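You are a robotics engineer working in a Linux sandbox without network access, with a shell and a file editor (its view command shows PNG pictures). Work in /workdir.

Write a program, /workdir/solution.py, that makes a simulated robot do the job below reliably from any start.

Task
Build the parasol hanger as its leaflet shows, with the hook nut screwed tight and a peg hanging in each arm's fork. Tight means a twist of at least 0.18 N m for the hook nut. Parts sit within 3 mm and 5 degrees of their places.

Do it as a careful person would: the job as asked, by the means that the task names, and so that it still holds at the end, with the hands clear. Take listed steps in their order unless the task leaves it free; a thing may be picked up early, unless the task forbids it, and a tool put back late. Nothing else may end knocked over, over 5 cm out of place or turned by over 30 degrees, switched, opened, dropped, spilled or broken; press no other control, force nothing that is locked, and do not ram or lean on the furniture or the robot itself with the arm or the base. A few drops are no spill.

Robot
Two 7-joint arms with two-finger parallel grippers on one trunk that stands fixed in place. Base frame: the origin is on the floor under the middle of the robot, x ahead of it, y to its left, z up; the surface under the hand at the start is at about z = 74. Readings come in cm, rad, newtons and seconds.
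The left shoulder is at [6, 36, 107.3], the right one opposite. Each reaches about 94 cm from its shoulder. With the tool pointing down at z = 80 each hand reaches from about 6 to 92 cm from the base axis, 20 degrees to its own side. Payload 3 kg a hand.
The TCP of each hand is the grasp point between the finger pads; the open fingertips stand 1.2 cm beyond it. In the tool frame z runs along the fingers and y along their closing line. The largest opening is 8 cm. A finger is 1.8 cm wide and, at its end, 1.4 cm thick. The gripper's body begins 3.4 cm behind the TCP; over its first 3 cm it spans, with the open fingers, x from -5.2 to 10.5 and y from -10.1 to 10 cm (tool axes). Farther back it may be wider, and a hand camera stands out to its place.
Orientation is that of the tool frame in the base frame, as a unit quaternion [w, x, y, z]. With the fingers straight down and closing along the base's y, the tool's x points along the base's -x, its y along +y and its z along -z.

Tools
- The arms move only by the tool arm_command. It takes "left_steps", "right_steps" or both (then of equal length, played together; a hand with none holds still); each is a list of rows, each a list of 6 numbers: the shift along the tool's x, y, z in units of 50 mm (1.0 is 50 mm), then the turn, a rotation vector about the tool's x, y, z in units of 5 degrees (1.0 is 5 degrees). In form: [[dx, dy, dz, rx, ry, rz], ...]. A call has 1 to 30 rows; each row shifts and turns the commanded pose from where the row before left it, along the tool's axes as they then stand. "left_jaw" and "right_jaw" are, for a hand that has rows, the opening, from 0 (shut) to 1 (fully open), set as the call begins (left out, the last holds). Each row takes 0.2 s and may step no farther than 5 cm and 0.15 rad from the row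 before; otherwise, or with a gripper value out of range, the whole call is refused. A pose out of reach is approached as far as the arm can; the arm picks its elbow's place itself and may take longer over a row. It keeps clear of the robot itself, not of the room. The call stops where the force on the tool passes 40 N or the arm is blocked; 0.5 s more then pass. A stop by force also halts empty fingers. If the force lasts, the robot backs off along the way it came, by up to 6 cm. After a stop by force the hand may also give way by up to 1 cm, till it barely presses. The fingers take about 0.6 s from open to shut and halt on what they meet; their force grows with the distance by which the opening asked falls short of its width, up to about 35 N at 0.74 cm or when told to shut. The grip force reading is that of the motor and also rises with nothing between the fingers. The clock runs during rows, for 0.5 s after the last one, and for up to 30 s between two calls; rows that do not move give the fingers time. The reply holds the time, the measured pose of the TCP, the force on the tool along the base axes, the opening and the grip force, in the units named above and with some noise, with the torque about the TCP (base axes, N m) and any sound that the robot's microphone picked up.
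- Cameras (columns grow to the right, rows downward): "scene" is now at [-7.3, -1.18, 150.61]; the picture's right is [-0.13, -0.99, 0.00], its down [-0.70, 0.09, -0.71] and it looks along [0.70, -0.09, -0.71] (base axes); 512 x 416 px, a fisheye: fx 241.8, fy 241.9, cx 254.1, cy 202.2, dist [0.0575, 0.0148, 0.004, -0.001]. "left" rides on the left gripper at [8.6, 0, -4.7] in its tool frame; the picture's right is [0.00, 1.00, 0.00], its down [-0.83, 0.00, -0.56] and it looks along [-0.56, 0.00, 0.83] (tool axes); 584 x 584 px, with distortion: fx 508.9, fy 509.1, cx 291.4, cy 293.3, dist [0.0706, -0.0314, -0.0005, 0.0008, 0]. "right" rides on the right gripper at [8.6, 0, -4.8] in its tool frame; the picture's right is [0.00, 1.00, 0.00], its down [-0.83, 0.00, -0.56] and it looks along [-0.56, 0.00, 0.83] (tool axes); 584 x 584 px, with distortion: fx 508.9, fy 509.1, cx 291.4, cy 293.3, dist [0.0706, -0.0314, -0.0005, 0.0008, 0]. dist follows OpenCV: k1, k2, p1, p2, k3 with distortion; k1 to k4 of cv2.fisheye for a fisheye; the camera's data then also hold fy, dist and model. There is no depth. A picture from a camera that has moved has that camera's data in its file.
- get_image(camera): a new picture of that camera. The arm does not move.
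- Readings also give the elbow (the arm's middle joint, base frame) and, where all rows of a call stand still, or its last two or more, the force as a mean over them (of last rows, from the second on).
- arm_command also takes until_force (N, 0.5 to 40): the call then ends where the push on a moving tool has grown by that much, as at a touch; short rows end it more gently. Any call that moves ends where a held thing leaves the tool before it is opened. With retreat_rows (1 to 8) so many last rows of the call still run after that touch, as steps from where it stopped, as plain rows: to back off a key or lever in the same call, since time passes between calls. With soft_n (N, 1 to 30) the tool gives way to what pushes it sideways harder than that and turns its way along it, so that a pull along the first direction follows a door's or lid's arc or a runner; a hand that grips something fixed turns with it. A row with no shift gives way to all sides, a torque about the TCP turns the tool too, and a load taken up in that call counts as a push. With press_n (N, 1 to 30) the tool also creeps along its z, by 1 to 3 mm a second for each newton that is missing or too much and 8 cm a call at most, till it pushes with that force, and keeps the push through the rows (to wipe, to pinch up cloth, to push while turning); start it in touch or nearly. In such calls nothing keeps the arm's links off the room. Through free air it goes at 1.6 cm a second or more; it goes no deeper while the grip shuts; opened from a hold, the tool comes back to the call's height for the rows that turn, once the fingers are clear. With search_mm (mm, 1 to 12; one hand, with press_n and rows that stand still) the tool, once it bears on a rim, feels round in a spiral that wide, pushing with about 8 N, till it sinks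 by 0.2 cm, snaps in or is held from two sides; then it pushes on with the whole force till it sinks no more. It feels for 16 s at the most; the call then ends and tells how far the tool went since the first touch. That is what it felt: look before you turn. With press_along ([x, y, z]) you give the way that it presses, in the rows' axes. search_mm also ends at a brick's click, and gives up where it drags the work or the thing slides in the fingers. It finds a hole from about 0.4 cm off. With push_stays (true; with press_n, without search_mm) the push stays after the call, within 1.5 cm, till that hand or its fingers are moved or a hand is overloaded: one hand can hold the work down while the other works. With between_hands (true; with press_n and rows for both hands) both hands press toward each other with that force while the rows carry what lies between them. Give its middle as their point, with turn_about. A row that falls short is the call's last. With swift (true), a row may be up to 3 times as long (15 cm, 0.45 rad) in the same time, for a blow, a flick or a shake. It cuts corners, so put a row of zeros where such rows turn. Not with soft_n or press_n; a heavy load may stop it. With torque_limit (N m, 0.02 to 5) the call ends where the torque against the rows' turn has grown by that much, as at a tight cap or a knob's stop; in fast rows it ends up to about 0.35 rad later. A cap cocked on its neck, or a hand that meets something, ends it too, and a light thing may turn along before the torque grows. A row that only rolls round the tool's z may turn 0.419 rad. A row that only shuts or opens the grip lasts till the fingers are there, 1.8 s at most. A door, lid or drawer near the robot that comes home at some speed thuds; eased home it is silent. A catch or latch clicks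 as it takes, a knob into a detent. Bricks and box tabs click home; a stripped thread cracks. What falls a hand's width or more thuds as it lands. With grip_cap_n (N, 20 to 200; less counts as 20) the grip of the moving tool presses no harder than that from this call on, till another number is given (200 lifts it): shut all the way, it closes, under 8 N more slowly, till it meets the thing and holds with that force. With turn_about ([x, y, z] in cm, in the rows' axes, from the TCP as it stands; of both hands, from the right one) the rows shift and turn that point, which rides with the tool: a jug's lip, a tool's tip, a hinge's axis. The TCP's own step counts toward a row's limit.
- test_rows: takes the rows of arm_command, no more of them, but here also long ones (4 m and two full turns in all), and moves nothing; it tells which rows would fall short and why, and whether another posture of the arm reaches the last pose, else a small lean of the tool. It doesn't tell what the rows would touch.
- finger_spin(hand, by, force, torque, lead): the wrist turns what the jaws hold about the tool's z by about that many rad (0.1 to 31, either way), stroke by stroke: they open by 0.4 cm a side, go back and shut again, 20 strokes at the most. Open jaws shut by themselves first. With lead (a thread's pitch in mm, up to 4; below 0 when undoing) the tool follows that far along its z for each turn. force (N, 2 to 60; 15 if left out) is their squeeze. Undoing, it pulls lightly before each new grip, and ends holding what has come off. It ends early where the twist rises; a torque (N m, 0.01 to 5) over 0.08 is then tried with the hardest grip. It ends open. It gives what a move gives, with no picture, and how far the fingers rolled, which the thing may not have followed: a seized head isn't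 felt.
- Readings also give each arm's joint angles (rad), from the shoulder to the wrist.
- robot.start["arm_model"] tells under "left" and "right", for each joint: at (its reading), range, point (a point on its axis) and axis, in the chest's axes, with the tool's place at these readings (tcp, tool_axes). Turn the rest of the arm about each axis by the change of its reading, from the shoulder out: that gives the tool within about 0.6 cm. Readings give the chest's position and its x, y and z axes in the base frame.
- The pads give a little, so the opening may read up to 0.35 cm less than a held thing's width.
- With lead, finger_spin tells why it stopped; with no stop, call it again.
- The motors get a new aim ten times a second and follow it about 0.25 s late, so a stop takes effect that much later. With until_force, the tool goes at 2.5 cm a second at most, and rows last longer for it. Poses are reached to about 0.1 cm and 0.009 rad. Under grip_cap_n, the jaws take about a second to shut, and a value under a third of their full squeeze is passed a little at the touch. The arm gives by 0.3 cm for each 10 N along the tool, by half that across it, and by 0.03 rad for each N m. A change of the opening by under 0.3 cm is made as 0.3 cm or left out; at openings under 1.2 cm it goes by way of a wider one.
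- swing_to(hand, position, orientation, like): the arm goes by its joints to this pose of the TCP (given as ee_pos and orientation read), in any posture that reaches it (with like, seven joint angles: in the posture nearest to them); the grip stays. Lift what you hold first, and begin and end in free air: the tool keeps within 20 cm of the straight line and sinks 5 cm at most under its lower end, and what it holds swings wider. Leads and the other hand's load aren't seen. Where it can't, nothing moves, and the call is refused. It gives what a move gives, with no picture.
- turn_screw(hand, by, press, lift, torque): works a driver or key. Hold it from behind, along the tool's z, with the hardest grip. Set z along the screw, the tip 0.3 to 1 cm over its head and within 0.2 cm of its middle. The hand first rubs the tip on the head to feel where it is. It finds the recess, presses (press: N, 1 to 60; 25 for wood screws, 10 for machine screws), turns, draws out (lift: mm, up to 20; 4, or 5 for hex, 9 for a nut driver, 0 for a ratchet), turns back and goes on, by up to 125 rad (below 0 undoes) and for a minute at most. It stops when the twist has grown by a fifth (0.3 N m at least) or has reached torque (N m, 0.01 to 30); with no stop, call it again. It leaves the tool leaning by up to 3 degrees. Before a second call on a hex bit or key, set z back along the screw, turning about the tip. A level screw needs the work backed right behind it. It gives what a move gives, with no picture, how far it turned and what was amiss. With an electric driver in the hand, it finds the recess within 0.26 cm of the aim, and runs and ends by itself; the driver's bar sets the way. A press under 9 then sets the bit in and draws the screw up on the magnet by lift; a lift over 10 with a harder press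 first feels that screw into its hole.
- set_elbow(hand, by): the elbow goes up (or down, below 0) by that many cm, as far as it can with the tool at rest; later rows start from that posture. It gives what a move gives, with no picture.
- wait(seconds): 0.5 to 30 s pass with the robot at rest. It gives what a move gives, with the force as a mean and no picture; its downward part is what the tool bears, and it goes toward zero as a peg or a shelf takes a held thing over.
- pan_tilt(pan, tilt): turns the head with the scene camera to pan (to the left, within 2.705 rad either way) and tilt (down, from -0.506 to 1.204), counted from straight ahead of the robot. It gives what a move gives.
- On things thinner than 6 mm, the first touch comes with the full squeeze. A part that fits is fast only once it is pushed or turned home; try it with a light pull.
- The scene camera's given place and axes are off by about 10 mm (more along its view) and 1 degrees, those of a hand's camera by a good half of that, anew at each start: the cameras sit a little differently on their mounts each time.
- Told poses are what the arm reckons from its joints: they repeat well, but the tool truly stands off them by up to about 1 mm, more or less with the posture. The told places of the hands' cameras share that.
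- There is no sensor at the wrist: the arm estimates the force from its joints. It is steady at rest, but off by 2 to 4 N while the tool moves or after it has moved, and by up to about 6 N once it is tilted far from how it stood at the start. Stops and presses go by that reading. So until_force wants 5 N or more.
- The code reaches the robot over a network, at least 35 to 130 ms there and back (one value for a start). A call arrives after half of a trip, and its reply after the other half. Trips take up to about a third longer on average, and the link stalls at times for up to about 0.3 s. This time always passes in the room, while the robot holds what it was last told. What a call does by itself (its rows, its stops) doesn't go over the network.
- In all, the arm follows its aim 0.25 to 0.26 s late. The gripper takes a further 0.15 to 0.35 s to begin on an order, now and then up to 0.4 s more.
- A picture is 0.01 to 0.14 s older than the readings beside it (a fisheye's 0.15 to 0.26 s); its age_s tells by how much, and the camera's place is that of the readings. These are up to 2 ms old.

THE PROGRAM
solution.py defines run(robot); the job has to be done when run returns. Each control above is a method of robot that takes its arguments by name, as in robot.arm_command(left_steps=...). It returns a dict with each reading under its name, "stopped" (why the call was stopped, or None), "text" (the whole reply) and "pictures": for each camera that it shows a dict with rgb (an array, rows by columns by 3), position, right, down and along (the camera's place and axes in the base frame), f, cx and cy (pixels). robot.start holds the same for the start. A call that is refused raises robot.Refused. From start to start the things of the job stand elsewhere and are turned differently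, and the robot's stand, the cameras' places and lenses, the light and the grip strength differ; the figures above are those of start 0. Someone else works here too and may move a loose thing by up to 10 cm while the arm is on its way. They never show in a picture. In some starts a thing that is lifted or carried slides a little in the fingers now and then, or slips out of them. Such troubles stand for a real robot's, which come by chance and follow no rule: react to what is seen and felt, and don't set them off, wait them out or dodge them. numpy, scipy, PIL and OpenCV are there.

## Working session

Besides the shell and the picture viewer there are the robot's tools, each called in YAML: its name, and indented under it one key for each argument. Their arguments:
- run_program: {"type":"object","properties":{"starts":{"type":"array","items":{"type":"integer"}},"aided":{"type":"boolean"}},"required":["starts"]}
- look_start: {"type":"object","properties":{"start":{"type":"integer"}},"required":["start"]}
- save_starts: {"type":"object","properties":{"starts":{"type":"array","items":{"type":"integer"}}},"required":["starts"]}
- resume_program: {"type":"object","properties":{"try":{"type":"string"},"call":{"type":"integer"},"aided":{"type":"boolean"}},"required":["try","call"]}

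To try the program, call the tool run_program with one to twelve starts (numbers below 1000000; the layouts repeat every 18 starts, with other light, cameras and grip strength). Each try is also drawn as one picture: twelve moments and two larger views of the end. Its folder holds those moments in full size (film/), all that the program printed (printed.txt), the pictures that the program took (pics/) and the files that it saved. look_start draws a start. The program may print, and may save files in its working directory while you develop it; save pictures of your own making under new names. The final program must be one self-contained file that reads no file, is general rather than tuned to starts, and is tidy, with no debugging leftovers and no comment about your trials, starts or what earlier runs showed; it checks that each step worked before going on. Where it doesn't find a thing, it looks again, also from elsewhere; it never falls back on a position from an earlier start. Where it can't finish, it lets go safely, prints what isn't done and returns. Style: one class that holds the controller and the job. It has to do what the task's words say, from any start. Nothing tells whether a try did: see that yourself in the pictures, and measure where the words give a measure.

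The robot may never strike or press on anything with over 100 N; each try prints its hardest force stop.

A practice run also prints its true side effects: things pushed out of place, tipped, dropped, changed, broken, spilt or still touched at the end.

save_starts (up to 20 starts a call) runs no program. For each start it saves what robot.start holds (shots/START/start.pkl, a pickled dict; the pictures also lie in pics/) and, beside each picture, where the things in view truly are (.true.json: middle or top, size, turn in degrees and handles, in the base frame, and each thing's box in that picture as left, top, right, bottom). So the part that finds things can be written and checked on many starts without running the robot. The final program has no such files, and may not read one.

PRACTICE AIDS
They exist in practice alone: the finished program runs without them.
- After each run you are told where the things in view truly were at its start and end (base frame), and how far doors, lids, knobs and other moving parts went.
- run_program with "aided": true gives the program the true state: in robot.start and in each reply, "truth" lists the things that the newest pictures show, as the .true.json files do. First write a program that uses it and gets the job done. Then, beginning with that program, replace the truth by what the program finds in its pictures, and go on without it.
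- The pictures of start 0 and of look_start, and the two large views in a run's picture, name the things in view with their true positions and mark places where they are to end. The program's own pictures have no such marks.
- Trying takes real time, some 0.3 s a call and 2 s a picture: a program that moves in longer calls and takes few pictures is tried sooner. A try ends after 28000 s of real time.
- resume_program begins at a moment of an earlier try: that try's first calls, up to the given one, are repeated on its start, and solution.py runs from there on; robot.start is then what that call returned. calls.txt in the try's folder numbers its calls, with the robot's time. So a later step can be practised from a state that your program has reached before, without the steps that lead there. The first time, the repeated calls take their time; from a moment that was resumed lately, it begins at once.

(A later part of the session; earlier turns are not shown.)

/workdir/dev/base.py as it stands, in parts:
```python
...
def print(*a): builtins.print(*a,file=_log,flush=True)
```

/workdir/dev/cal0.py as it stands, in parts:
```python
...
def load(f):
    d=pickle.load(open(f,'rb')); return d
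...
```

```bash
cd /workdir; cat dev/util.py dev/m_hub.py dev/m_arm.py dev/m_rest.py dev/m_fin.py dev/cal0.py dev/mont.py
```

```text
import glob,pickle,sys,time
exec(''.join(open(f).read() for f in ['/workdir/src/00_head.py','/workdir/src/10_solids.py','/workdir/src/30_vision.py']))
np.set_printoptions(precision=3,suppress=True,linewidth=170)
def loadview(f,he):
    p=pickle.load(open(f,'rb'))['pic']
    cam=frame(p['position'],np.column_stack([p['right'],p['down'],p['along']]))@shift(*he[3:])@twist(he[:3])
    v=make_view(p,cam); v.raw=p['rgb']; return v
def overlay(view,items,zoom=3,margin=25,others=(),size=None):
    lines=[outline(view,m,T,others,spacing=4) for m,T in items]; lines=[l for l in lines if l is not None]
    if not lines: return cv2.resize(np.ascontiguousarray(view.raw[::-1,::-1,::-1]),(size or 584,)*2)
    px=np.vstack([l.pixel for l in lines]); lo=np.maximum(px.min(0)-margin,0).astype(int); hi=np.minimum(px.max(0)+margin,584).astype(int)
    if size: zoom=size/max(hi-lo)
    im=cv2.resize(np.ascontiguousarray(view.raw[lo[1]:hi[1],lo[0]:hi[0],::-1]),None,fx=zoom,fy=zoom,interpolation=cv2.INTER_CUBIC)
    for l in lines:
        for p,r in zip(l.pixel,l.rim):
            q=((p-lo+.5)*zoom-.5)*16
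            cv2.circle(im,(int(q[0]),int(q[1])),14,(0,0,255) if r else (0,255,0),-1,cv2.LINE_AA,4)
    return np.ascontiguousarray(im[::-1,::-1])
def sheet(ims,out,cols=3):
    H=max(i.shape[0] for i in ims);W=max(i.shape[1] for i in ims)
    ims=[cv2.copyMakeBorder(i,0,H-i.shape[0],0,W-i.shape[1],0) for i in ims]
    while len(ims)%cols: ims.append(np.zeros_like(ims[0]))
    cv2.imwrite(out,np.vstack([np.hstack(ims[i:i+cols]) for i in range(0,len(ims),cols)]))
def measure(build,P,free,views,T,spread,rounds=(8,5,3,2,1.5,1.5),verbose=True):
    """joint fit of dimensions, pose and small per-view corrections"""
    P=dict(P); n=len(views); m=len(free); E=np.zeros((n,6)); cams=[v.camera.copy() for v in views]
    T0=T; st=np.zeros(6)
    for w in rounds:
        M=build(P); Ms=[build({**P,k:P[k]+.01}) for k in free]
        key=lambda M:np.hstack([M.point,.3*(M.n1+M.n2)])
        trees=[cKDTree(key(x)) for x in Ms]; t0=cKDTree(M.point)
        N=m+6+6*n; H=np.zeros((N,N)); g=np.zeros(N); c=apply(T,M.middle); errs=[]
        for i,v in enumerate(views):
            l=outline(v,M,T,spacing=3)
            if l is None: continue
            off,mer=edge_peaks(v,l,max(w,2.5),M.tint); ch=mer*np.exp(-.5*(off/(.45*w))**2); tot=ch.sum(1)
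            e=(ch*off).sum(1)/(tot+1e-9); wt=tot/(tot+.25); errs+=list(e[wt>.6])
            pts=apply(T,l.point); _,d=project(v,pts); fl=apply(inv(v.camera),pts)[:,:2]/d[:,None]
            pull=np.c_[l.normal,-(l.normal*fl).sum(1)]@v.camera[:3,:3].T*(509/d[:,None])
            J=np.zeros((len(pts),N)); idx=t0.query(l.point)[1]
            for k,(x,tr) in enumerate(zip(Ms,trees)):
                j=tr.query(key(M)[idx])[1]; dp=x.point[j]-l.point; t=x.tangent[j]; dp-=t*(dp*t).sum(1)[:,None]
                dp[norm(dp,axis=1)>.04]=0
                J[:,k]=((dp/.01)@T[:3,:3].T*pull).sum(1)
            Jp=np.c_[pull,np.cross(pts-c,pull)]; J[:,m:m+6]=Jp; J[:,m+6+6*i:m+12+6*i]=-Jp
            H+=J.T@(wt[:,None]*J); g+=J.T@(wt*e)
        pr=np.r_[[1/.1**2]*m,1/np.r_[spread[:3],np.radians(spread[3:])]**2,np.tile([1/.03**2]*3+[1/.001**2]*3,n)]
        x0=np.r_[np.zeros(m),st,E.ravel()]
        dx=np.linalg.solve(H+np.diag(pr),g-pr*x0); C=inv(H+np.diag(pr))
        for k,a in enumerate(free): P[a]+=dx[k]
        st+=dx[m:m+6]; T=shift(*dx[m:m+3])@twist(dx[m+3:m+6],c)@T; E+=dx[m+6:].reshape(n,6)
        for v,c0,e in zip(views,cams,E): v.camera=shift(*e[:3])@twist(e[3:],c)@c0
    if verbose:
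        print('rms',np.std(errs).round(2),'mean',np.mean(errs).round(2),' '.join(f'{a}={P[a]:.3f}({np.sqrt(C[k,k]):.3f})' for k,a in enumerate(free)))
        print('pos',T[:3,3],'rot',Rotation.from_matrix(T[:3,:3]).as_euler('xyz',True),'viewcorr max',np.abs(E[:,:3]).max(0))
    return P,T
exec(open('dev/util.py').read())
he=np.load('runs/004_start14/he_right.npy')
V=[loadview(f'runs/004_start14/hub{i}.pkl',he) for i in range(6)]
def hub(P):
    t=np.tan(np.pi/8); H=P['H']; c=P['c']; hc=P['hc']
    def tooth(ri,ro,g,z):
        pts=[(ri,g,z),(ri,ri*t,z),(ro,g,z),(ro,ro*t,z)] if ri*t>g else [(g/t,g,z),(ro,g,z),(ro,ro*t,z)]
        pts=np.array(pts); return np.vstack([pts,apply(turn(Z,45),pts*[1,-1,1])])
    T=np.vstack([tooth(P['ri'],P['ro'],P['g'],P['f']),tooth(P['ri'],P['ro'],P['g'],H-hc),tooth(P['ri']+c,P['ro'],P['g']+c,H)])
    half=[(P['ri'],P['g'],P['f']),(P['ri'],P['g'],H-hc),(P['ri']+c,P['g']+c,H)]
    def halft():
        o=[]
        for ri,g,z in half: o+=[(ri,g,z),(ri,ri*t,z),(P['ro'],g,z),(P['ro'],P['ro']*t,z)]
        return np.array(o)
    pcs=[apply(turn(Z,45*k),p) for k in range(8) for p in mirrored(halft(),Y)]
    s=1/np.cos(np.pi/8)
    pcs.append(apply(turn(Z,22.5),lathe((P['rc']*s,P['f']),(P['rc']*s,H-hc),((P['rc']-c)*s,H),sides=8)))
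    pcs.append(lathe((P['R'],0),(P['R'],P['f'])))
    a=P['a']
    return solid(pcs,[(np.array([(a,a,H),(-a,a,H),(-a,-a,H),(a,-a,H)]),Z)])
P=dict(H=2.4,c=.15,hc=.2,ri=2.1,ro=2.7,g=.35,f=.3,rc=1.4,R=2.95,a=.76)
t=time.time(); M=hub(P); print(time.time()-t,len(M.point),len(M.planes),len(M.skin))
t=time.time(); r=fit(V,M,shift(46,1.3,74)@turn(Z,-1),[.3,.3,.3,1,1,2],reach=14); print(time.time()-t,r.pose[:3,3],r.support,r.shares)
P,T=measure(hub,P,list(P),V,r.pose,[.3,.3,.3,.2,.2,2])
M=hub(P); sheet([overlay(v,[(M,T)],size=640) for v in V[:4]],'v/a.png',2)
exec(open('dev/util.py').read())
he=np.load('runs/004_start14/he_right.npy')
V=[loadview(f'runs/006_start14/arm{i}.pkl',he) for i in range(7)]
def arm(P):
    H=P['H'];w=P['w'];fw=P['fw'];g=P['g'];t=P['t']
    pcs=[box((0,P['tl']),(-P['tw'],P['tw']),(0,H)),
         np.vstack([box((P['tl']-.1,P['xb']),(-w,w),(0,)),box((P['tl']-.1,P['x1']),(-w,w),(H,)),box((P['x1'],),(-w,w),(H-t,))]),
         box((P['x1'],P['x2']),(-fw,fw),(H-t,H))]
    pcs+=mirrored(box((P['x2']-.1,P['x3']),(g,fw),(H-t,H)),Y)
    pcs+=mirrored(np.vstack([box((P['x3'],),(g,fw),(H-t,H)),box((P['L'],),(P['g2'],fw),(H-t+P['up'],H+P['up']))]),Y)
    return solid(pcs,tint='blue')
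P=dict(H=2.,w=.3,fw=.8,g=.3,t=.4,tl=.58,tw=.5,xb=9.6,x1=11.2,x2=12.3,x3=13.4,L=14.2,g2=.55,up=.2)
M=arm(P); T=shift(38.4,-23.6,74)@turn(Z,119)@shift(-7.1)
r=fit(V,M,T,[.3,.3,.3,1,1,2],reach=14); print(r.pose[:3,3],r.support,np.round(r.shares,2))
P,T=measure(arm,P,list(P),V,r.pose,[.3,.3,.3,.5,.5,2],rounds=(12,8,8,5,3,2,1.5,1.5))
M=arm(P); ims=[overlay(v,[(M,T)],size=700) for v in V[1:5]]
V=[loadview(f'runs/006_start14/foot{i}.pkl',he) for i in range(4)]
def foot(P):
    a=P['a'];b=P['b'];H=P['H']
    ring=lambda a,z:np.array([(a,a,z),(-a,a,z),(-a,-a,z),(a,-a,z)])
    wall=np.array([(s*x,y,z) for s in (1,-1) for x,y,z in [(P['s'],P['s'],P['f']),(P['s'],P['s'],H),(a,a,H),(b,b,H-P['hc']),(b,b,P['f'])]])
    return solid([lathe((P['R'],0),(P['R'],P['f']),sides=96)]+[apply(turn(Z,90*k),wall) for k in range(4)])
P=dict(R=8,f=1.,s=1.45,H=5.,a=.93,b=.73,hc=.3)
M=foot(P); r=fit(V,M,shift(61,-4,74),[.3,.3,.3,1,1,2],reach=14); print(r.pose[:3,3],r.support,np.round(r.shares,2))
P,T=measure(foot,P,list(P),V,r.pose,[.3,.3,.3,.2,.2,2],rounds=(12,8,8,5,3,2,1.5,1.5))
M=foot(P); ims+=[overlay(v,[(M,T)],size=700) for v in V[:2]]
sheet([i[:500] for i in ims],'v/a.png',2)
exec(open('dev/util.py').read())
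he=np.load('runs/004_start14/he_right.npy'); hl=np.load('runs/004_start14/he_left.npy')
RR=(12,8,8,5,3,2,1.5,1.5)
V=[loadview(f'runs/006_start14/foot{i}.pkl',he) for i in range(4)]
def foot(P):
    a=P['a'];b=P['b'];H=P['H']
    wall=np.array([(s*x,y,z) for s in (1,-1) for x,y,z in [(P['s'],P['s'],P['f']),(P['s'],P['s'],H),(a,a,H),(b,b,H-P['hc']),(b,b,P['f'])]])
    return solid([lathe((P['R'],0),(P['R2'],P['f']),(1.5,1.1),sides=96)]+[apply(turn(Z,90*k),wall) for k in range(4)])
P=dict(R=8,R2=7.8,f=.85,s=1.43,H=4.96,a=.92,b=.72,hc=.2)
P,T=measure(foot,P,list(P),V,shift(61.025,-3.916,74),[.3,.3,.03,.2,.2,2],rounds=RR)
V=[loadview(f'runs/004_start14/post{i}.pkl',he) for i in range(4)]
def post(P):
    s=P['s']
    return solid([square((s-.15,0),(s,.15),(s,P['c0']+.1)),lathe((P['R'],P['c0']),(P['R'],P['c1'])),square((P['s2'],P['c1']-.1),(P['s2'],P['q0']),(P['s3'],P['q1'])),lathe((P['r'],P['q1']-.1),(P['r'],P['H']-.1),(P['r']-.08,P['H']),sides=24)])
P=dict(s=.7,R=1.6,c0=13.5,c1=13.9,s2=.7,q0=15.7,q1=16.,s3=.48,r=.4,H=18.2)
M=post(P); r=fit(V,M,shift(70.4,7.7,74)@turn(Z,153),[.3,.3,.03,.1,.1,2],reach=8); print(r.pose[:3,3],r.support,np.round(r.shares,2))
P,T=measure(post,P,list(P),V,r.pose,[.3,.3,.03,.1,.1,2],rounds=RR)
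M=post(P); ims=[overlay(v,[(M,T)],size=1000) for v in V[:3]]
V=[loadview(f'runs/004_start14/disc{i}.pkl',he) for i in range(2)]
def disc(P): return solid([lathe((P['R'],0),(P['R'],P['H']),sides=64)],[(lathe((P['r'],P['H']),sides=24),Z)])
P=dict(R=2.9,H=.9,r=.45)
M=disc(P); r=fit(V,M,shift(73.9,-4.6,74),[.3,.3,.03,.1,.1,.1],reach=8); print(r.pose[:3,3],r.support,np.round(r.shares,2))
P,T=measure(disc,P,list(P),V,r.pose,[.3,.3,.03,.1,.1,.1],rounds=RR)
V=[loadview(f'runs/004_start14/peg{i}.pkl',he) for i in range(3)]
def peg(P):
    t=P['t']
    pcs=[lathe((P['R'],P['k0']),(P['R'],P['k1']),(P['R2'],P['H']),sides=24),lathe((P['r'],2.5),(P['r'],P['k0']+.1),sides=16),box((-P['b'],P['b']),(-t,t),(0,2.3))]
    pcs+=mirrored(np.vstack([box((0.05,P['b']),(-t,t),(2.2,)),box((P['w0'],P['w1']),(-t,t),(P['h'],))]),X)
    return solid(pcs,tint='pink')
P=dict(R=.75,R2=.6,k0=6.3,k1=7.4,H=7.6,r=.22,t=.6,b=.7,w0=.72,w1=1.05,h=4.6)
M=peg(P); r=fit(V,M,shift(65.5,-32.2,74.8)@turn(Z,-108),[.3,.3,.03,.1,.1,1],reach=8); print(r.pose[:3,3],r.support,np.round(r.shares,2))
P,T=measure(peg,P,list(P),V,r.pose,[.3,.3,.03,.1,.1,1],rounds=RR)
M=peg(P); ims+=[overlay(v,[(M,T)],size=800) for v in V]
H=1000; cv2.imwrite('v/a.png',np.hstack([cv2.copyMakeBorder(i,0,max(0,H-i.shape[0]),0,0,0)[:H] for i in ims]))
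V=[loadview(f'runs/007_start14/nut{i}.pkl',hl) for i in range(4)]
def nut(P):
    c=P['c'];R=P['Rr']
    path=[(0,0,P['h2']-.1),(0,0,P['n'])]+[(-R*np.cos(a),0,c+R*np.sin(a)) for a in np.radians(np.linspace(-P['a0']*100,180+P['a1']*100,11))]
    return solid([lathe((P['R'],0),(P['R'],P['h1']),(P['R2'],P['h2']))]+[rod(a,b,P['r']) for a,b in zip(path,path[1:])],[(lathe((P['hole'],0),sides=24),-Z)],tint='blue')
P=dict(R=1.5,h1=1.75,h2=2.2,R2=1.2,n=3.2,c=5.2,Rr=1.7,r=.3,a0=.45,a1=.1,hole=.45)
M=nut(P); best=None
for yaw in range(0,360,90):
  for fl in (0,180):
    T=shift(69.6,16.9,75.1)@turn(Z,10+yaw)@turn(X,101)@turn(Z,fl)@shift(0,0,-3.6)
    r=fit(V,M,T,[.5,.5,.3,5,5,5],reach=20)
    if best is None or r.support>best.support: best=r; print(yaw,fl,r.support)
P,T=measure(nut,P,list(P),V,best.pose,[.3,.3,.3,5,5,5],rounds=RR); print(T,apply(T,nut(P).corners)[:,2].min())
M=nut(P); sheet([overlay(v,[(M,T)],size=450) for v in V],'v/b.png',4)
exec(open('dev/util.py').read())
def pads(P):
    w=P['w']/2
    pc=np.vstack([box((-P['x'],P['x']),(w,w+P['y1']),(P['z1'],)),box((-P['x'],P['x']),(w,w+P['y0']),(P['z0'],))])
    M=solid(mirrored(pc,Y)); k=(np.abs(M.point[:,1])>w+.27)&((M.point[:,0]>P['x']-.01))
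    for a in ('point','tangent','n1','n2','sharp'): setattr(M,a,getattr(M,a)[k])
    return M
ims=[]
for h in ('left','right'):
    he=np.load(f'runs/004_start14/he_{h}.npy')
    for j,w in ((0,4.),(1,0.)):
        f=f'runs/004_start14/fin_{h}{j}.pkl'; v=loadview(f,he); p,R=pickle.load(open(f,'rb'))['pose']; tool=frame(p,R); v.camera=inv(tool)@v.camera
        told=inv(tool)@loadview(f,np.zeros(6)).camera; print(h,'told',told[:3,3],Rotation.from_matrix(told[:3,:3]).as_euler('xyz',True))
        P=dict(w=w,x=.88,y0=.72,y1=.76,z0=-.6,z1=1.2)
        M=pads(P); r=fit([v],M,np.eye(4),[.2,.2,.2,.01,.01,.01],reach=12); print(r.pose[:3,3],r.support)
        if j==0:
            P,T=measure(pads,P,['y0','y1','z0'],[v],r.pose,[.3,.3,.3,.01,.01,.01],rounds=(5,3,2,1.5)); P0=P
        else:
            P={**P0,'w':0}; T=fit([v],pads(P),T,[.2,.2,.2,.01,.01,.01],reach=6).pose; print('closed',T[:3,3])
        ims.append(overlay(v,[(pads(P),T)],zoom=2.5))
sheet(ims,'v/a.png',2)
# leaflet: rectify the FROM ABOVE panel
he=np.load('runs/004_start14/he_right.npy'); v=loadview('runs/007_start14/leaf0.pkl',he)
pk=(v.tints['pink']>.6).astype(np.uint8); n,lab,st,cen=cv2.connectedComponentsWithStats(pk)
c=[cen[i] for i in range(1,n) if 20<st[i,4]<200]; c=np.array(c); s=sight_lines(v,c)[:,:2]; print(len(c))
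a=np.arctan2(*(s-s.mean(0)).T[::-1]); k=np.round(a/(np.pi/4))*np.pi/4
Hm,_=cv2.findHomography(np.c_[np.cos(k),np.sin(k)],s)
g=np.mgrid[-1.2:1.2:.004,-1.2:1.2:.004][::-1].reshape(2,-1).T
q=np.c_[g,np.ones(len(g))]@Hm.T; v.camera=np.eye(4); px=project(v,q/q[:,2:]*10)[0].reshape(600,600,2)
im=pick_values(v.raw.astype(np.float32),px); cv2.imwrite('v/b.png',im[...,::-1])
rr=np.arange(0,1.2,.002); out=[]
for an in np.radians(np.arange(22.5,360,45)):
    q=np.c_[rr*np.cos(an),rr*np.sin(an),np.ones(len(rr))]@Hm.T; pr=pick_values(v.rgb,project(v,q/q[:,2:]*10)[0][None])[0].sum(1)
    out.append(rr[200+np.argmax(np.diff(pr)[200:])])
print('foot outer edge / peg radius',np.round(out,3),np.mean(out)); out=[]
for an in np.radians(np.arange(0,360,45)):
  for off in (-.047,.047):
    q=np.c_[rr*np.cos(an)-off*np.sin(an),rr*np.sin(an)+off*np.cos(an),np.ones(len(rr))]@Hm.T; pr=pick_values(v.rgb,project(v,q/q[:,2:]*10)[0][None])[0].sum(1)
    out.append(rr[520+np.argmax(np.diff(pr)[520:])])
print('tips',np.round(out,3),np.mean(out))
import numpy as np, cv2, pickle, glob, sys, time
from scipy.spatial.transform import Rotation as Rot
from scipy.optimize import least_squares
def load(f):
    d=pickle.load(open(f,'rb')); return d
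def K(p): return np.array([[p['f'],0,p['cx']],[0,p['fy'],p['cy']],[0,0,1]])
def Rc(p):
    R=np.column_stack([p['right'],p['down'],p['along']]); u,_,v=np.linalg.svd(R); return u@v
def calib(pics,verbose=True):
    sift=cv2.SIFT_create(1500,contrastThreshold=0.02)
    F=[]
    for p in pics:
        g=cv2.cvtColor(p['rgb'],cv2.COLOR_RGB2GRAY)
        m=np.full(g.shape,255,np.uint8); m[470:,:110]=0; m[470:,-110:]=0
        k,d=sift.detectAndCompute(g,m)
        uv=np.array([a.pt for a in k])-0.25
        n=cv2.undistortPoints(uv[:,None],K(p),np.array(p['dist']))[:,0]
        F.append((np.c_[n,np.ones(len(n))],d))
    bf=cv2.BFMatcher()
    I=[];J=[];A=[];Bv=[]
    Rs=np.array([Rc(p) for p in pics]); Ps=np.array([p['position'] for p in pics])
    par={}
    def find(a):
        while par.setdefault(a,a)!=a: a=par[a]
        return a
    for i in range(len(pics)):
        for j in range(i):
            ms=[a for a,b in bf.knnMatch(F[i][1],F[j][1],k=2) if a.distance<.75*b.distance]
            ia=np.array([m.queryIdx for m in ms]); ib=np.array([m.trainIdx for m in ms])
            a=F[i][0][ia]; b=F[j][0][ib]
            if len(a)<15: continue
            E,ok=cv2.findEssentialMat(a[:,:2],b[:,:2],np.eye(3),cv2.RANSAC,.999,1/500)
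            for x,y in zip(ia[ok[:,0]>0],ib[ok[:,0]>0]): par[find((i,x))]=find((j,y))
    tr={}
    for a in list(par): tr.setdefault(find(a),[]).append(a)
    tr=[t for t in tr.values() if len(t)>=3 and len({a for a,_ in t})==len(t)]
    vi=np.array([a for t in tr for a,_ in t]); ti=np.array([k for k,t in enumerate(tr) for _ in t]); ob=np.array([F[a][0][b] for t in tr for a,b in t])
    n=len(pics)
    def cams(x):
        R=Rs@Rot.from_rotvec(x[:3]).as_matrix(); P=Ps+Rs@x[3:6]
        e=x[6:].reshape(n,6)
        return Rot.from_rotvec(e[:,:3]).as_matrix()@R,P+e[:,3:]
    def res(x,vi,ti,ob):
        R,P=cams(x)
        d=np.einsum('nij,nj->ni',R[vi],ob); d/=np.linalg.norm(d,axis=1)[:,None]
        M=np.eye(3)-d[:,:,None]*d[:,None,:]
        H=np.zeros((ti.max()+1,3,3))+1e-9*np.eye(3); g=np.zeros((ti.max()+1,3))
        np.add.at(H,ti,M); np.add.at(g,ti,np.einsum('nij,nj->ni',M,P[vi]))
        X=np.linalg.solve(H,g[...,None])[...,0]
        c=np.einsum('nji,nj->ni',R[vi],X[ti]-P[vi])
        return (c[:,:2]/c[:,2:]-ob[:,:2])*509,X
    x=np.zeros(6+6*n)
    W=np.r_[[1/.02]*3,[1/1.]*3,np.tile([1/.0006]*3+[1/.04]*3,n)]
    for thr in (25,3,1.2,1.):
        r,_=res(x,vi,ti,ob); bad=np.unique(ti[np.linalg.norm(r,axis=1)>thr]); k=~np.isin(ti,bad)
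        def f(x):
            r=res(x,vi[k],ti[k],ob[k])[0].ravel()/.4
            return np.r_[np.sign(r)*np.sqrt(2*np.log1p(r*r/2)),x*W]
        s=least_squares(f,x,x_scale=1/W,max_nfev=15); x=s.x
    C=np.linalg.inv(s.jac.T@s.jac)
    if verbose:
        print(len(tr),k.sum(),'rms',np.sqrt(np.mean(res(x,vi[k],ti[k],ob[k])[0]**2)))
        print('rot',np.degrees(x[:3]).round(3),'+-',np.degrees(np.sqrt(np.diag(C)[:3])).round(3),'t',x[3:6].round(3),'+-',np.sqrt(np.diag(C)[3:6]).round(3))
        e=x[6:].reshape(n,6); print(np.c_[np.degrees(e[:,:3]),e[:,3:]].round(3))
    return x[:6]
if __name__=='__main__':
    for h in ('left','right'):
        ds=[load(f) for f in sorted(glob.glob(sys.argv[1]+f'/cal_{h}*.pkl'))]
        for d in ds[:3]:
            p,R=d['pose']; print((R.T@(d['pic']['position']-p)).round(3),np.degrees(Rot.from_matrix(R.T@Rc(d['pic'])).as_euler('xyz')).round(2))
        t=time.time(); x=calib([d['pic'] for d in ds]); print(time.time()-t)
        np.save(sys.argv[1]+f'/he_{h}.npy',x)
import sys,cv2,numpy as np
out,cols,scale=sys.argv[1],int(sys.argv[2]),float(sys.argv[3])
ims=[]
for f in sys.argv[4:]:
    im=cv2.imread(f)
    if im is None: print('missing',f); continue
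    if im.shape[:2]==(584,584): im=im[::-1,::-1]
    im=cv2.resize(im,None,fx=scale,fy=scale,interpolation=cv2.INTER_CUBIC if scale>1 else cv2.INTER_AREA)
    cv2.putText(im,f.split('/')[-1][:-4],(4,im.shape[0]-6),0,.5,(0,255,255),1)
    ims.append(im)
H=max(i.shape[0] for i in ims);W=max(i.shape[1] for i in ims)
ims=[cv2.copyMakeBorder(i,0,H-i.shape[0],0,W-i.shape[1],0) for i in ims]
while len(ims)%cols: ims.append(np.zeros_like(ims[0]))
cv2.imwrite(out,np.vstack([np.hstack(ims[i:i+cols]) for i in range(0,len(ims),cols)]))
```

```bash
cd /workdir; ls v start0/pics shots/0 shots/0/pics runs/002_start0 | head -80; python - <<'E'
import pickle
s=pickle.load(open('shots/0/start.pkl','rb'))
for k,v in s.items():
    if k=='pictures': 
        for c,p in v.items(): print(c,{a:(b if a!='rgb' else b.shape) for a,b in p.items()})
    else: print(k,v)
E
cat shots/0/pics/000_scene.true.json | head -c 3000
```

```text
runs/002_start0:
calls.txt
film
film.png
leaf0.pkl
leaf1.pkl
my_leaf0.png
my_leaf1.png
my_s0.png
pics
printed.txt
s0.pkl
solution.py

shots/0:
pics
start.pkl

shots/0/pics:
000_left.json
000_left.png
000_left.true.json
000_right.json
000_right.png
000_right.true.json
000_scene.json
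000_scene.png
000_scene.true.json

start0/pics:
000_left.json
000_left.png
000_right.json
000_right.png
000_scene.json
000_scene.png

v:
a.png
b.png
c.png
d.png
leaf0.png
leaf1.png
sc0.png
sc1.png
sc2.png
stopped None
text t: 0.0
left_ee_pos: [50.27, 15.38, 102.64]
left_orientation: [0.0, 0.0, 1.0, 0.0]
left_force: [0.0, 0.0, 0.0]
left_ft_torque: [0.0, 0.0, 0.0]
left_gripper_width: 7.99
left_gripper_force: 0.1
left_joint angles: [0.34, -0.124, 0.093, 2.335, 0.014, 0.93, 0.424]
left_elbow: [9.72, 33.88, 139.71]
right_ee_pos: [40.98, -32.19, 108.69]
right_orientation: [0.0, 0.0, 1.0, -0.001]
right_force: [0.0, 0.0, 0.0]
right_ft_torque: [0.0, 0.0, 0.0]
right_gripper_width: 7.99
right_gripper_force: 0.0
right_joint angles: [0.019, -0.634, 0.08, 2.625, 0.052, 1.148, 0.063]
right_elbow: [-6.11, -35.62, 137.61]
chest position: [-0.01, -0.0, 107.31]
chest axes: [[1.0, -0.0002, 0.0], [0.0002, 1.0, 0.0], [0.0, 0.0, 1.0]]
head pan, tilt: [-0.129, 0.787]
t 0.0
left_ee_pos [50.27, 15.38, 102.64]
left_orientation [0.0, 0.0, 1.0, 0.0]
left_force [0.0, 0.0, 0.0]
left_ft_torque [0.0, 0.0, 0.0]
left_gripper_width 7.99
left_gripper_force 0.1
left_joint angles [0.34, -0.124, 0.093, 2.335, 0.014, 0.93, 0.424]
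left_elbow [9.72, 33.88, 139.71]
right_ee_pos [40.98, -32.19, 108.69]
right_orientation [0.0, 0.0, 1.0, -0.001]
right_force [0.0, 0.0, 0.0]
right_ft_torque [0.0, 0.0, 0.0]
right_gripper_width 7.99
right_gripper_force 0.0
right_joint angles [0.019, -0.634, 0.08, 2.625, 0.052, 1.148, 0.063]
right_elbow [-6.11, -35.62, 137.61]
chest position [-0.01, -0.0, 107.31]
chest axes [[1.0, -0.0002, 0.0], [0.0002, 1.0, 0.0], [0.0, 0.0, 1.0]]
head pan, tilt [-0.129, 0.787]
scene {'position': array([ -7.3 ,  -1.18, 150.61]), 'right': array([-0.1284, -0.9917,  0.    ]), 'down': array([-0.703 ,  0.091 , -0.7053]), 'along': array([ 0.6995, -0.0906, -0.7089]), 'f': 241.8, 'cx': 254.1, 'cy': 202.2, 'fy': 241.9, 'dist': array([ 0.0575,  0.0148,  0.004 , -0.001 ]), 'model': 'fisheye', 'age_s': 0.243, 'rgb': (416, 512, 3)}
right {'position': array([ 32.38, -32.09, 113.41]), 'right': array([ 2.e-04,  1.e+00, -1.e-03]), 'down': array([8.274e-01, 4.000e-04, 5.616e-01]), 'along': array([ 0.5616, -0.0009, -0.8274]), 'f': 508.9, 'cx': 291.4, 'cy': 293.3, 'fy': 509.1, 'dist': array([ 0.0706, -0.0314, -0.0005,  0.0008,  0.    ]), 'model': 'radial', 'age_s': 0.046, 'rgb': (584, 584, 3)}
left {'position': array([ 41.63,  15.33, 107.41]), 'right': array([1.1e-03, 1.0e+00, 2.0e-04]), 'down': array([ 0.8272, -0.001 ,  0.5619]), 'along': array([ 5.619e-01, -5.000e-04, -8.272e-01]), 'f': 508.9, 'cx': 291.4, 'cy': 293.3, 'fy': 509.1, 'dist': array([ 0.0706, -0.0314, -0.0005,  0.0008,  0.    ]), 'model': 'radial', 'age_s': 0.054, 'rgb': (584, 584, 3)}
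arm_model {'left': {'at': [0.34121, -0.12409, 0.09285, 2.33455, 0.01414, 0.93096, 0.42429], 'range': [[-2.86234, 2.86234], [-1.72788, 1.72788], [-2.86234, 2.86234], [0.10472, 3.03687], [-2.86234, 2.86234], [-0.57596, 3.12414], [-3.64774, 2.07694]], 'point': [[6.0, 36.0, 0.0], [6.0, 36.0, 0.0], [2.31, 37.31, 31.36], [9.74, 33.86, 32.37], [42.24, 19.03, 16.06], [42.24, 19.03, 16.06], [50.26, 15.41, 5.35]], 'axis': [[0.0, 0.0, -1.0], [0.3346, 0.9424, 0.0], [0.1166, -0.0414, -0.9923], [0.4198, 0.9075, 0.0115], [-0.7308, 0.3305, 0.5973], [0.4122, 0.9111, 0.0001], [0.0001, -0.0002, 1.0]], 'slides': [False, False, False, False, False, False, False], 'tcp': [50.26, 15.41, -4.65], 'tool_axes': [[-1.0, 0.0006, 0.0001], [0.0006, 1.0, 0.0002], [-0.0001, 0.0002, -1.0]]}, 'right': {'at': [0.0185, -0.63303, 0.08116, 2.6255, 0.05149, 1.14878, 0.06283], 'range': [[-2.86234, 2.86234], [-1.72788, 1.72788], [-2.86234, 2.86234], [0.10472, 3.03687], [-2.86234, 2.86234], [-0.57596, 3.12414], [-3.64774, 2.07694]], 'point': [[6.0, -36.0, 0.0], [6.0, -36.0, 0.0], [-12.69, -36.35, 25.48], [-6.07, -35.56, 30.34], [32.22, -32.73, 22.1], [32.22, -32.73, 22.1], [41.0, -32.18, 11.39]], 'axis': [[0.0, 0.0, 1.0], [-0.0186, 0.9998, 0.0], [-0.5915, -0.011, 0.8062], [-0.0838, 0.9953, -0.0479], [0.9102, 0.0569, -0.4103], [-0.0628, 0.998, -0.001], [-0.0007, -0.001, -1.0]], 'slides': [False, False, False, False, False, False, False], 'tcp': [40.99, -32.2, 1.39], 'tool_axes': [[-1.0, -0.0001, 0.0007], [-0.0001, 1.0, -0.001], [-0.0007, -0.001, -1.0]]}}
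{"time_s": 0.0, "things": [{"name": "parasol post", "centre": [81.0, 14.7, 83.1], "size": [3.2, 3.2, 18.2], "yaw": 162.0, "tilt": 0, "foot_top_z": [74.0, 92.2]}, {"name": "parasol hub", "centre": [91.7, 27.9, 75.2], "size": [5.9, 5.9, 2.4], "yaw": 66.0, "tilt": 0, "foot_top_z": [74.0, 76.4]}, {"name": "locking disc", "centre": [71.0, 12.8, 74.4], "size": [5.8, 5.8, 0.9], "yaw": -88.0, "tilt": 0, "foot_top_z": [74.0, 74.9], "box": [193, 196, 206, 206]}, {"name": "parasol arm", "centre": [45.0, -9.4, 75.1], "size": [14.2, 1.6, 2.2], "yaw": 142.0, "tilt": 0, "foot_top_z": [74.0, 76.2], "box": [244, 229, 267, 257]}, {"name": "hanging peg", "centre": [77.4, -18.1, 78.6], "size": [2.1, 1.5, 7.6], "yaw": -119.0, "tilt": 0, "foot_top_z": [74.8, 82.4]}, {"name": "parasol arm", "centre": [56.5, 20.6, 75.9], "size": [14.2, 1.6, 2.2], "yaw": 89.0, "tilt": 0, "foot_top_z": [74.8, 77.0], "box": [161, 221, 197, 228]}, {"name": "hanging peg", "centre": [75.3, -21.7, 78.6], "size": [2.1, 1.5, 7.6], "yaw": -119.0, "tilt": 0, "foot_top_z": [74.8, 82.4]}, {"name": "parasol arm", "centre": [70.1, 14.5, 76.2], "size": [14.2, 1.6, 2.2], "yaw": -73.0, "tilt": 9, "foot_top_z": [74.0, 78.3], "box": [180, 191, 210, 208]}, {"name": "hanging peg", "centre": [73.3, -25.4, 78.6], "size": [2.1, 1.5, 7.6], "yaw": -119.0, "tilt": 0, "foot_top_z": [74.8, 82.4]}, {"name": "parasol arm", "centre": [45.7, 6.3, 75.1], "size": [14.2, 1.6, 2.2], "yaw": -73.0, "tilt": 0, "foot_top_z": [74.0, 76.2], "box": [196, 237, 233, 255]}, {"name": "hanging peg", "centre": [71.3, -29.1, 78.6], "size": [2.1, 1.5, 7.6], "yaw": -119.0, "tilt": 0, "foot_top_z": [74.8, 82.4]}, {"name": "parasol arm", "centre": [33.6, -19.1, 75.1], "size": [14.2, 1.6, 2.2], "yaw": -98.0, "tilt": 0, "foot_top_z": [74.0, 76.2], "box": [268, 262, 309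, 269]}, {"name": "hanging peg", "centre": [81.2, -20.2, 78.6], "size": [2.1, 1.5, 7.6], "yaw": -119.0, "tilt": 0, "foot_top_z": [74.8, 82.4]}, {"name": "parasol arm", "centre": [69.3, -51.9, 75.1], "size": [14.2, 1.6, 2.2], "yaw": -62.0, "tilt": 0, "foot_top_z": [74.0, 76.2], "box": [327, 182, 349, 199]}, {"name": "hanging peg", "centre": [79.2, -23.9, 78.6], "size": [2.1, 1.5, 7.6], "yaw": -119.0, "tilt": 0, "foot_top_z": [74.8, 82.4]}, {"name": "parasol arm", "centre": [41.7, -27.9, 75.1], "size": [14.2, 1.6, 2.2], "yaw": 56.0, "tilt": 0, "foot_top_z": [74.0, 76.2], "box": [289, 235, 325, 255]}]}
```

View /workdir/start0/pics/000_scene.png

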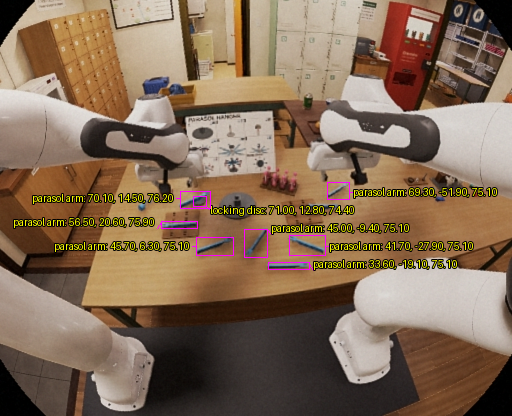

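```bash
cd /workdir; python - <<'E'
import json,glob
for s in range(18):
    T={}
    for f in sorted(glob.glob(f'shots/{s}/pics/*.true.json')):
        for t in json.load(open(f))['things']:
            T[(t['name'],tuple(t['centre']))]=t
    import collections
    c=collections.Counter(k[0] for k in T)
    print(s,dict(c))
    for k,t in sorted(T.items()):
        if k[0] in('hanging peg',): continue
        if k[0]=='parasol arm' and t['tilt']==0 and t['foot_top_z'][0]==74: continue
        print('    ',k[0],t['centre'],t['yaw'],t['tilt'],t['foot_top_z'])
E
```

```text
0 {'parasol post': 1, 'parasol hub': 1, 'locking disc': 1, 'parasol arm': 7, 'hanging peg': 6}
     locking disc [71.0, 12.8, 74.4] -88.0 0 [74.0, 74.9]
     parasol arm [56.5, 20.6, 75.9] 89.0 0 [74.8, 77.0]
     parasol arm [70.1, 14.5, 76.2] -73.0 9 [74.0, 78.3]
     parasol hub [91.7, 27.9, 75.2] 66.0 0 [74.0, 76.4]
     parasol post [81.0, 14.7, 83.1] 162.0 0 [74.0, 92.2]
1 {'parasol post': 1, 'parasol hub': 1, 'locking disc': 1, 'parasol arm': 7, 'hanging peg': 6}
     locking disc [79.6, 7.3, 74.4] -29.0 0 [74.0, 74.9]
     parasol arm [39.0, 28.3, 75.4] 166.0 6 [73.5, 77.2]
     parasol arm [54.7, -16.8, 75.9] -102.0 0 [74.8, 77.0]
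     parasol arm [61.8, -8.3, 75.9] 94.0 0 [74.8, 77.0]
     parasol arm [64.3, 34.8, 75.3] -5.0 5 [73.6, 77.1]
     parasol hub [81.8, 16.9, 75.2] -166.0 0 [74.0, 76.4]
     parasol post [73.3, 24.8, 83.1] 79.0 0 [74.0, 92.2]
2 {'parasol post': 1, 'parasol hub': 1, 'locking disc': 1, 'parasol arm': 7, 'hanging peg': 6}
     locking disc [73.4, 16.9, 74.4] -179.0 0 [74.0, 74.9]
     parasol arm [40.3, -25.5, 74.7] -114.0 90 [73.7, 75.7]
     parasol arm [54.1, -24.0, 75.9] -84.0 0 [74.8, 77.0]
     parasol arm [75.8, 8.5, 74.7] -113.0 90 [73.7, 75.7]
     parasol hub [84.2, 28.6, 75.2] -103.0 0 [74.0, 76.4]
     parasol post [74.3, 32.9, 83.9] 103.0 0 [74.8, 93.0]
3 {'parasol post': 1, 'parasol hub': 1, 'locking disc': 1, 'parasol arm': 7, 'hanging peg': 6}
     locking disc [85.1, -0.5, 74.4] -133.0 0 [74.0, 74.9]
     parasol arm [62.9, -32.1, 75.9] -89.0 0 [74.8, 77.0]
     parasol arm [70.4, -37.3, 75.9] -105.0 0 [74.8, 77.0]
     parasol hub [50.3, 14.2, 75.2] -150.0 0 [74.0, 76.4]
     parasol post [73.6, 37.1, 83.1] -153.0 0 [74.0, 92.2]
4 {'parasol post': 1, 'parasol hub': 1, 'locking disc': 1, 'parasol arm': 7, 'hanging peg': 6}
     locking disc [76.8, 1.0, 74.4] -95.0 0 [74.0, 74.9]
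     parasol arm [79.8, 7.4, 75.4] 70.0 8 [73.3, 77.6]
     parasol hub [70.5, 24.7, 75.2] -114.0 0 [74.0, 76.4]
     parasol post [77.9, 33.7, 83.1] 132.0 0 [74.0, 92.2]
5 {'parasol post': 1, 'parasol hub': 1, 'locking disc': 1, 'parasol arm': 7, 'hanging peg': 6}
     locking disc [69.6, 16.0, 74.4] -137.0 0 [74.0, 74.9]
     parasol arm [38.9, -37.3, 75.1] -137.0 90 [74.0, 76.1]
     parasol hub [49.0, 33.0, 75.2] 171.0 0 [74.0, 76.4]
     parasol post [86.9, 26.3, 83.1] -11.0 0 [74.0, 92.2]
6 {'parasol post': 1, 'parasol hub': 1, 'locking disc': 1, 'parasol arm': 7, 'hanging peg': 6}
     locking disc [56.0, 36.8, 74.4] -10.0 0 [74.0, 74.9]
     parasol arm [55.4, 20.2, 75.9] 87.0 0 [74.8, 77.0]
     parasol arm [56.0, -33.6, 75.9] 104.0 0 [74.8, 77.0]
     parasol hub [71.0, 17.4, 75.2] -40.0 0 [74.0, 76.4]
     parasol post [85.5, 23.8, 83.1] 62.0 0 [74.0, 92.2]
7 {'parasol post': 1, 'parasol hub': 1, 'locking disc': 1, 'parasol arm': 7, 'hanging peg': 6}
     locking disc [84.2, 22.6, 74.4] -66.0 0 [74.0, 74.9]
     parasol arm [48.6, 26.3, 75.9] 68.0 0 [74.8, 77.0]
     parasol arm [55.3, 23.6, 75.9] 68.0 0 [74.8, 77.0]
     parasol hub [55.2, 42.2, 75.2] 6.0 0 [74.0, 76.4]
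     parasol post [76.4, 18.7, 83.1] -77.0 0 [74.0, 92.2]
8 {'parasol post': 1, 'parasol hub': 1, 'locking disc': 1, 'parasol arm': 7, 'hanging peg': 6}
     locking disc [45.9, 5.2, 74.4] -56.0 0 [74.0, 74.9]
     parasol arm [62.1, 27.0, 75.9] 98.0 0 [74.8, 77.0]
     parasol hub [77.2, 16.4, 75.2] -68.0 0 [74.0, 76.4]
     parasol post [56.5, 41.2, 83.1] 116.0 0 [74.0, 92.2]
9 {'parasol post': 1, 'parasol hub': 1, 'locking disc': 1, 'parasol arm': 7, 'hanging peg': 6}
     locking disc [88.0, 37.7, 74.4] -145.0 0 [74.0, 74.9]
     parasol arm [52.8, -23.5, 75.9] -85.0 0 [74.8, 77.0]
     parasol arm [60.6, 35.5, 75.9] 176.0 0 [74.8, 77.0]
     parasol hub [70.9, 23.6, 75.2] 33.0 0 [74.0, 76.4]
     parasol post [80.7, 28.2, 83.1] -111.0 0 [74.0, 92.2]
10 {'parasol post': 1, 'parasol hub': 1, 'locking disc': 1, 'parasol arm': 7, 'hanging peg': 6}
     locking disc [76.2, 6.1, 74.4] 83.0 0 [74.0, 74.9]
     parasol arm [45.5, 27.8, 75.4] -178.0 8 [73.4, 77.5]
     parasol arm [47.2, -24.3, 75.9] 111.0 6 [74.0, 77.7]
     parasol arm [47.4, -15.9, 75.9] -67.0 0 [74.8, 77.0]
     parasol hub [37.3, 18.5, 75.2] -90.0 0 [74.0, 76.4]
     parasol post [73.0, 24.6, 83.1] -42.0 0 [74.0, 92.2]
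11 {'parasol post': 1, 'parasol hub': 1, 'locking disc': 1, 'parasol arm': 7, 'hanging peg': 6}
     locking disc [74.4, -6.1, 74.4] -6.0 0 [74.0, 74.9]
     parasol arm [48.0, -20.0, 75.9] 76.0 0 [74.8, 77.0]
     parasol arm [57.3, -32.1, 75.9] -37.0 0 [74.8, 77.0]
     parasol arm [58.4, 40.6, 75.4] 67.0 6 [73.5, 77.3]
     parasol arm [67.2, 25.1, 75.4] 18.0 8 [73.4, 77.5]
     parasol hub [41.4, 25.8, 75.2] -109.0 0 [74.0, 76.4]
     parasol post [75.6, 17.5, 83.1] 82.0 0 [74.0, 92.2]
12 {'parasol post': 1, 'parasol hub': 1, 'locking disc': 1, 'parasol arm': 7, 'hanging peg': 6}
     locking disc [62.8, 29.0, 74.4] 150.0 0 [74.0, 74.9]
     parasol arm [46.0, 12.1, 75.9] 105.0 7 [74.0, 77.9]
     parasol arm [53.4, -37.6, 75.9] -85.0 0 [74.8, 77.0]
     parasol arm [55.3, 25.8, 75.9] 52.0 0 [74.8, 77.0]
     parasol arm [58.3, 11.6, 75.4] -6.0 6 [73.5, 77.3]
     parasol hub [75.1, -10.5, 75.2] -89.0 0 [74.0, 76.4]
     parasol post [79.4, 35.1, 83.1] -17.0 0 [74.0, 92.2]
13 {'parasol post': 1, 'parasol hub': 1, 'locking disc': 1, 'parasol arm': 7, 'hanging peg': 6}
     locking disc [91.5, 24.0, 74.4] -138.0 0 [74.0, 74.9]
     parasol arm [59.4, -35.7, 75.9] 89.0 0 [74.8, 77.0]
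     parasol arm [65.3, 15.1, 75.9] 90.0 0 [74.8, 77.0]
     parasol arm [67.7, -33.8, 75.9] -132.0 0 [74.8, 77.0]
     parasol hub [65.3, 28.8, 75.2] 5.0 0 [74.0, 76.4]
     parasol post [81.2, 3.1, 83.1] -178.0 0 [74.0, 92.2]
14 {'parasol post': 1, 'parasol hub': 1, 'locking disc': 1, 'parasol arm': 7, 'hanging peg': 6}
     locking disc [73.9, -4.6, 74.4] -9.0 0 [74.0, 74.9]
     parasol arm [49.4, 29.0, 75.8] -86.0 5 [74.0, 77.5]
     parasol arm [55.1, -25.7, 75.9] -95.0 0 [74.8, 77.0]
     parasol hub [46.0, 1.3, 75.2] -1.0 0 [74.0, 76.4]
     parasol post [70.4, 7.7, 83.1] 153.0 0 [74.0, 92.2]
15 {'parasol post': 1, 'parasol hub': 1, 'locking disc': 1, 'parasol arm': 7, 'hanging peg': 6}
     locking disc [44.2, 4.3, 74.4] -83.0 0 [74.0, 74.9]
     parasol arm [47.5, 31.4, 75.9] 86.0 0 [74.8, 77.0]
     parasol arm [58.2, 30.7, 75.9] 86.0 0 [74.8, 77.0]
     parasol hub [84.2, 30.5, 75.2] -42.0 0 [74.0, 76.4]
     parasol post [65.9, 26.5, 83.1] -136.0 0 [74.0, 92.2]
16 {'parasol post': 1, 'parasol hub': 1, 'locking disc': 1, 'parasol arm': 7, 'hanging peg': 6}
     locking disc [71.1, 21.0, 74.4] -94.0 0 [74.0, 74.9]
     parasol arm [54.4, 38.9, 75.6] 93.0 11 [73.1, 78.1]
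     parasol arm [61.2, -8.7, 75.9] 154.0 0 [74.8, 77.1]
     parasol arm [68.6, -21.1, 75.9] -109.0 0 [74.8, 77.0]
     parasol hub [66.0, 45.5, 75.2] 7.0 0 [74.0, 76.4]
     parasol post [73.7, 30.1, 83.1] -20.0 0 [74.0, 92.2]
17 {'parasol post': 1, 'parasol hub': 1, 'locking disc': 1, 'parasol arm': 7, 'hanging peg': 6}
     locking disc [71.1, 12.5, 74.4] -85.0 0 [74.0, 74.9]
     parasol arm [57.1, -29.6, 75.9] -91.0 0 [74.8, 77.0]
     parasol hub [79.3, 19.9, 75.2] -96.0 0 [74.0, 76.4]
     parasol post [63.5, 32.2, 83.1] 176.0 0 [74.0, 92.2]
```

View /workdir/v/leaf0.png

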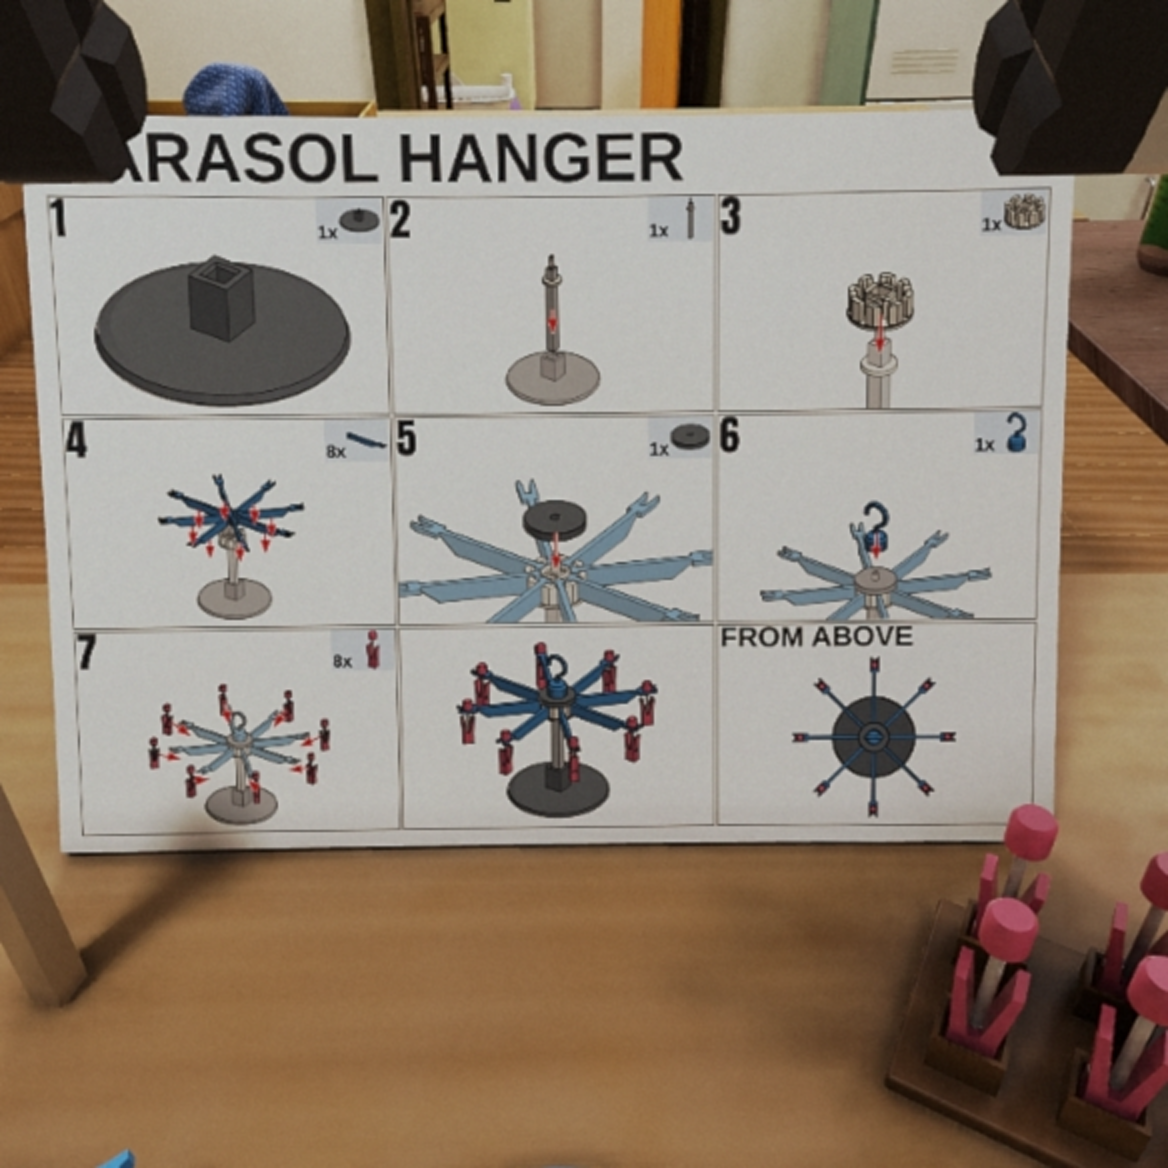

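```bash
cd /workdir; python - <<'E'
import cv2,numpy as np
ims=[]
for j in (0,1,2):
    im=cv2.imread(f'runs/004_start14/my_fin_right{j}.png')[400:]
    im=(255*(im/255.)**.55).astype(np.uint8)
    ims.append(cv2.resize(im,None,fx=2.4,fy=2.4,interpolation=cv2.INTER_CUBIC))
cv2.imwrite('v/a.png',np.vstack(ims))
E
cat runs/004_start14/log.txt | grep -v "^ " | head -60
```

```text
cat: runs/004_start14/log.txt: No such file or directory
```

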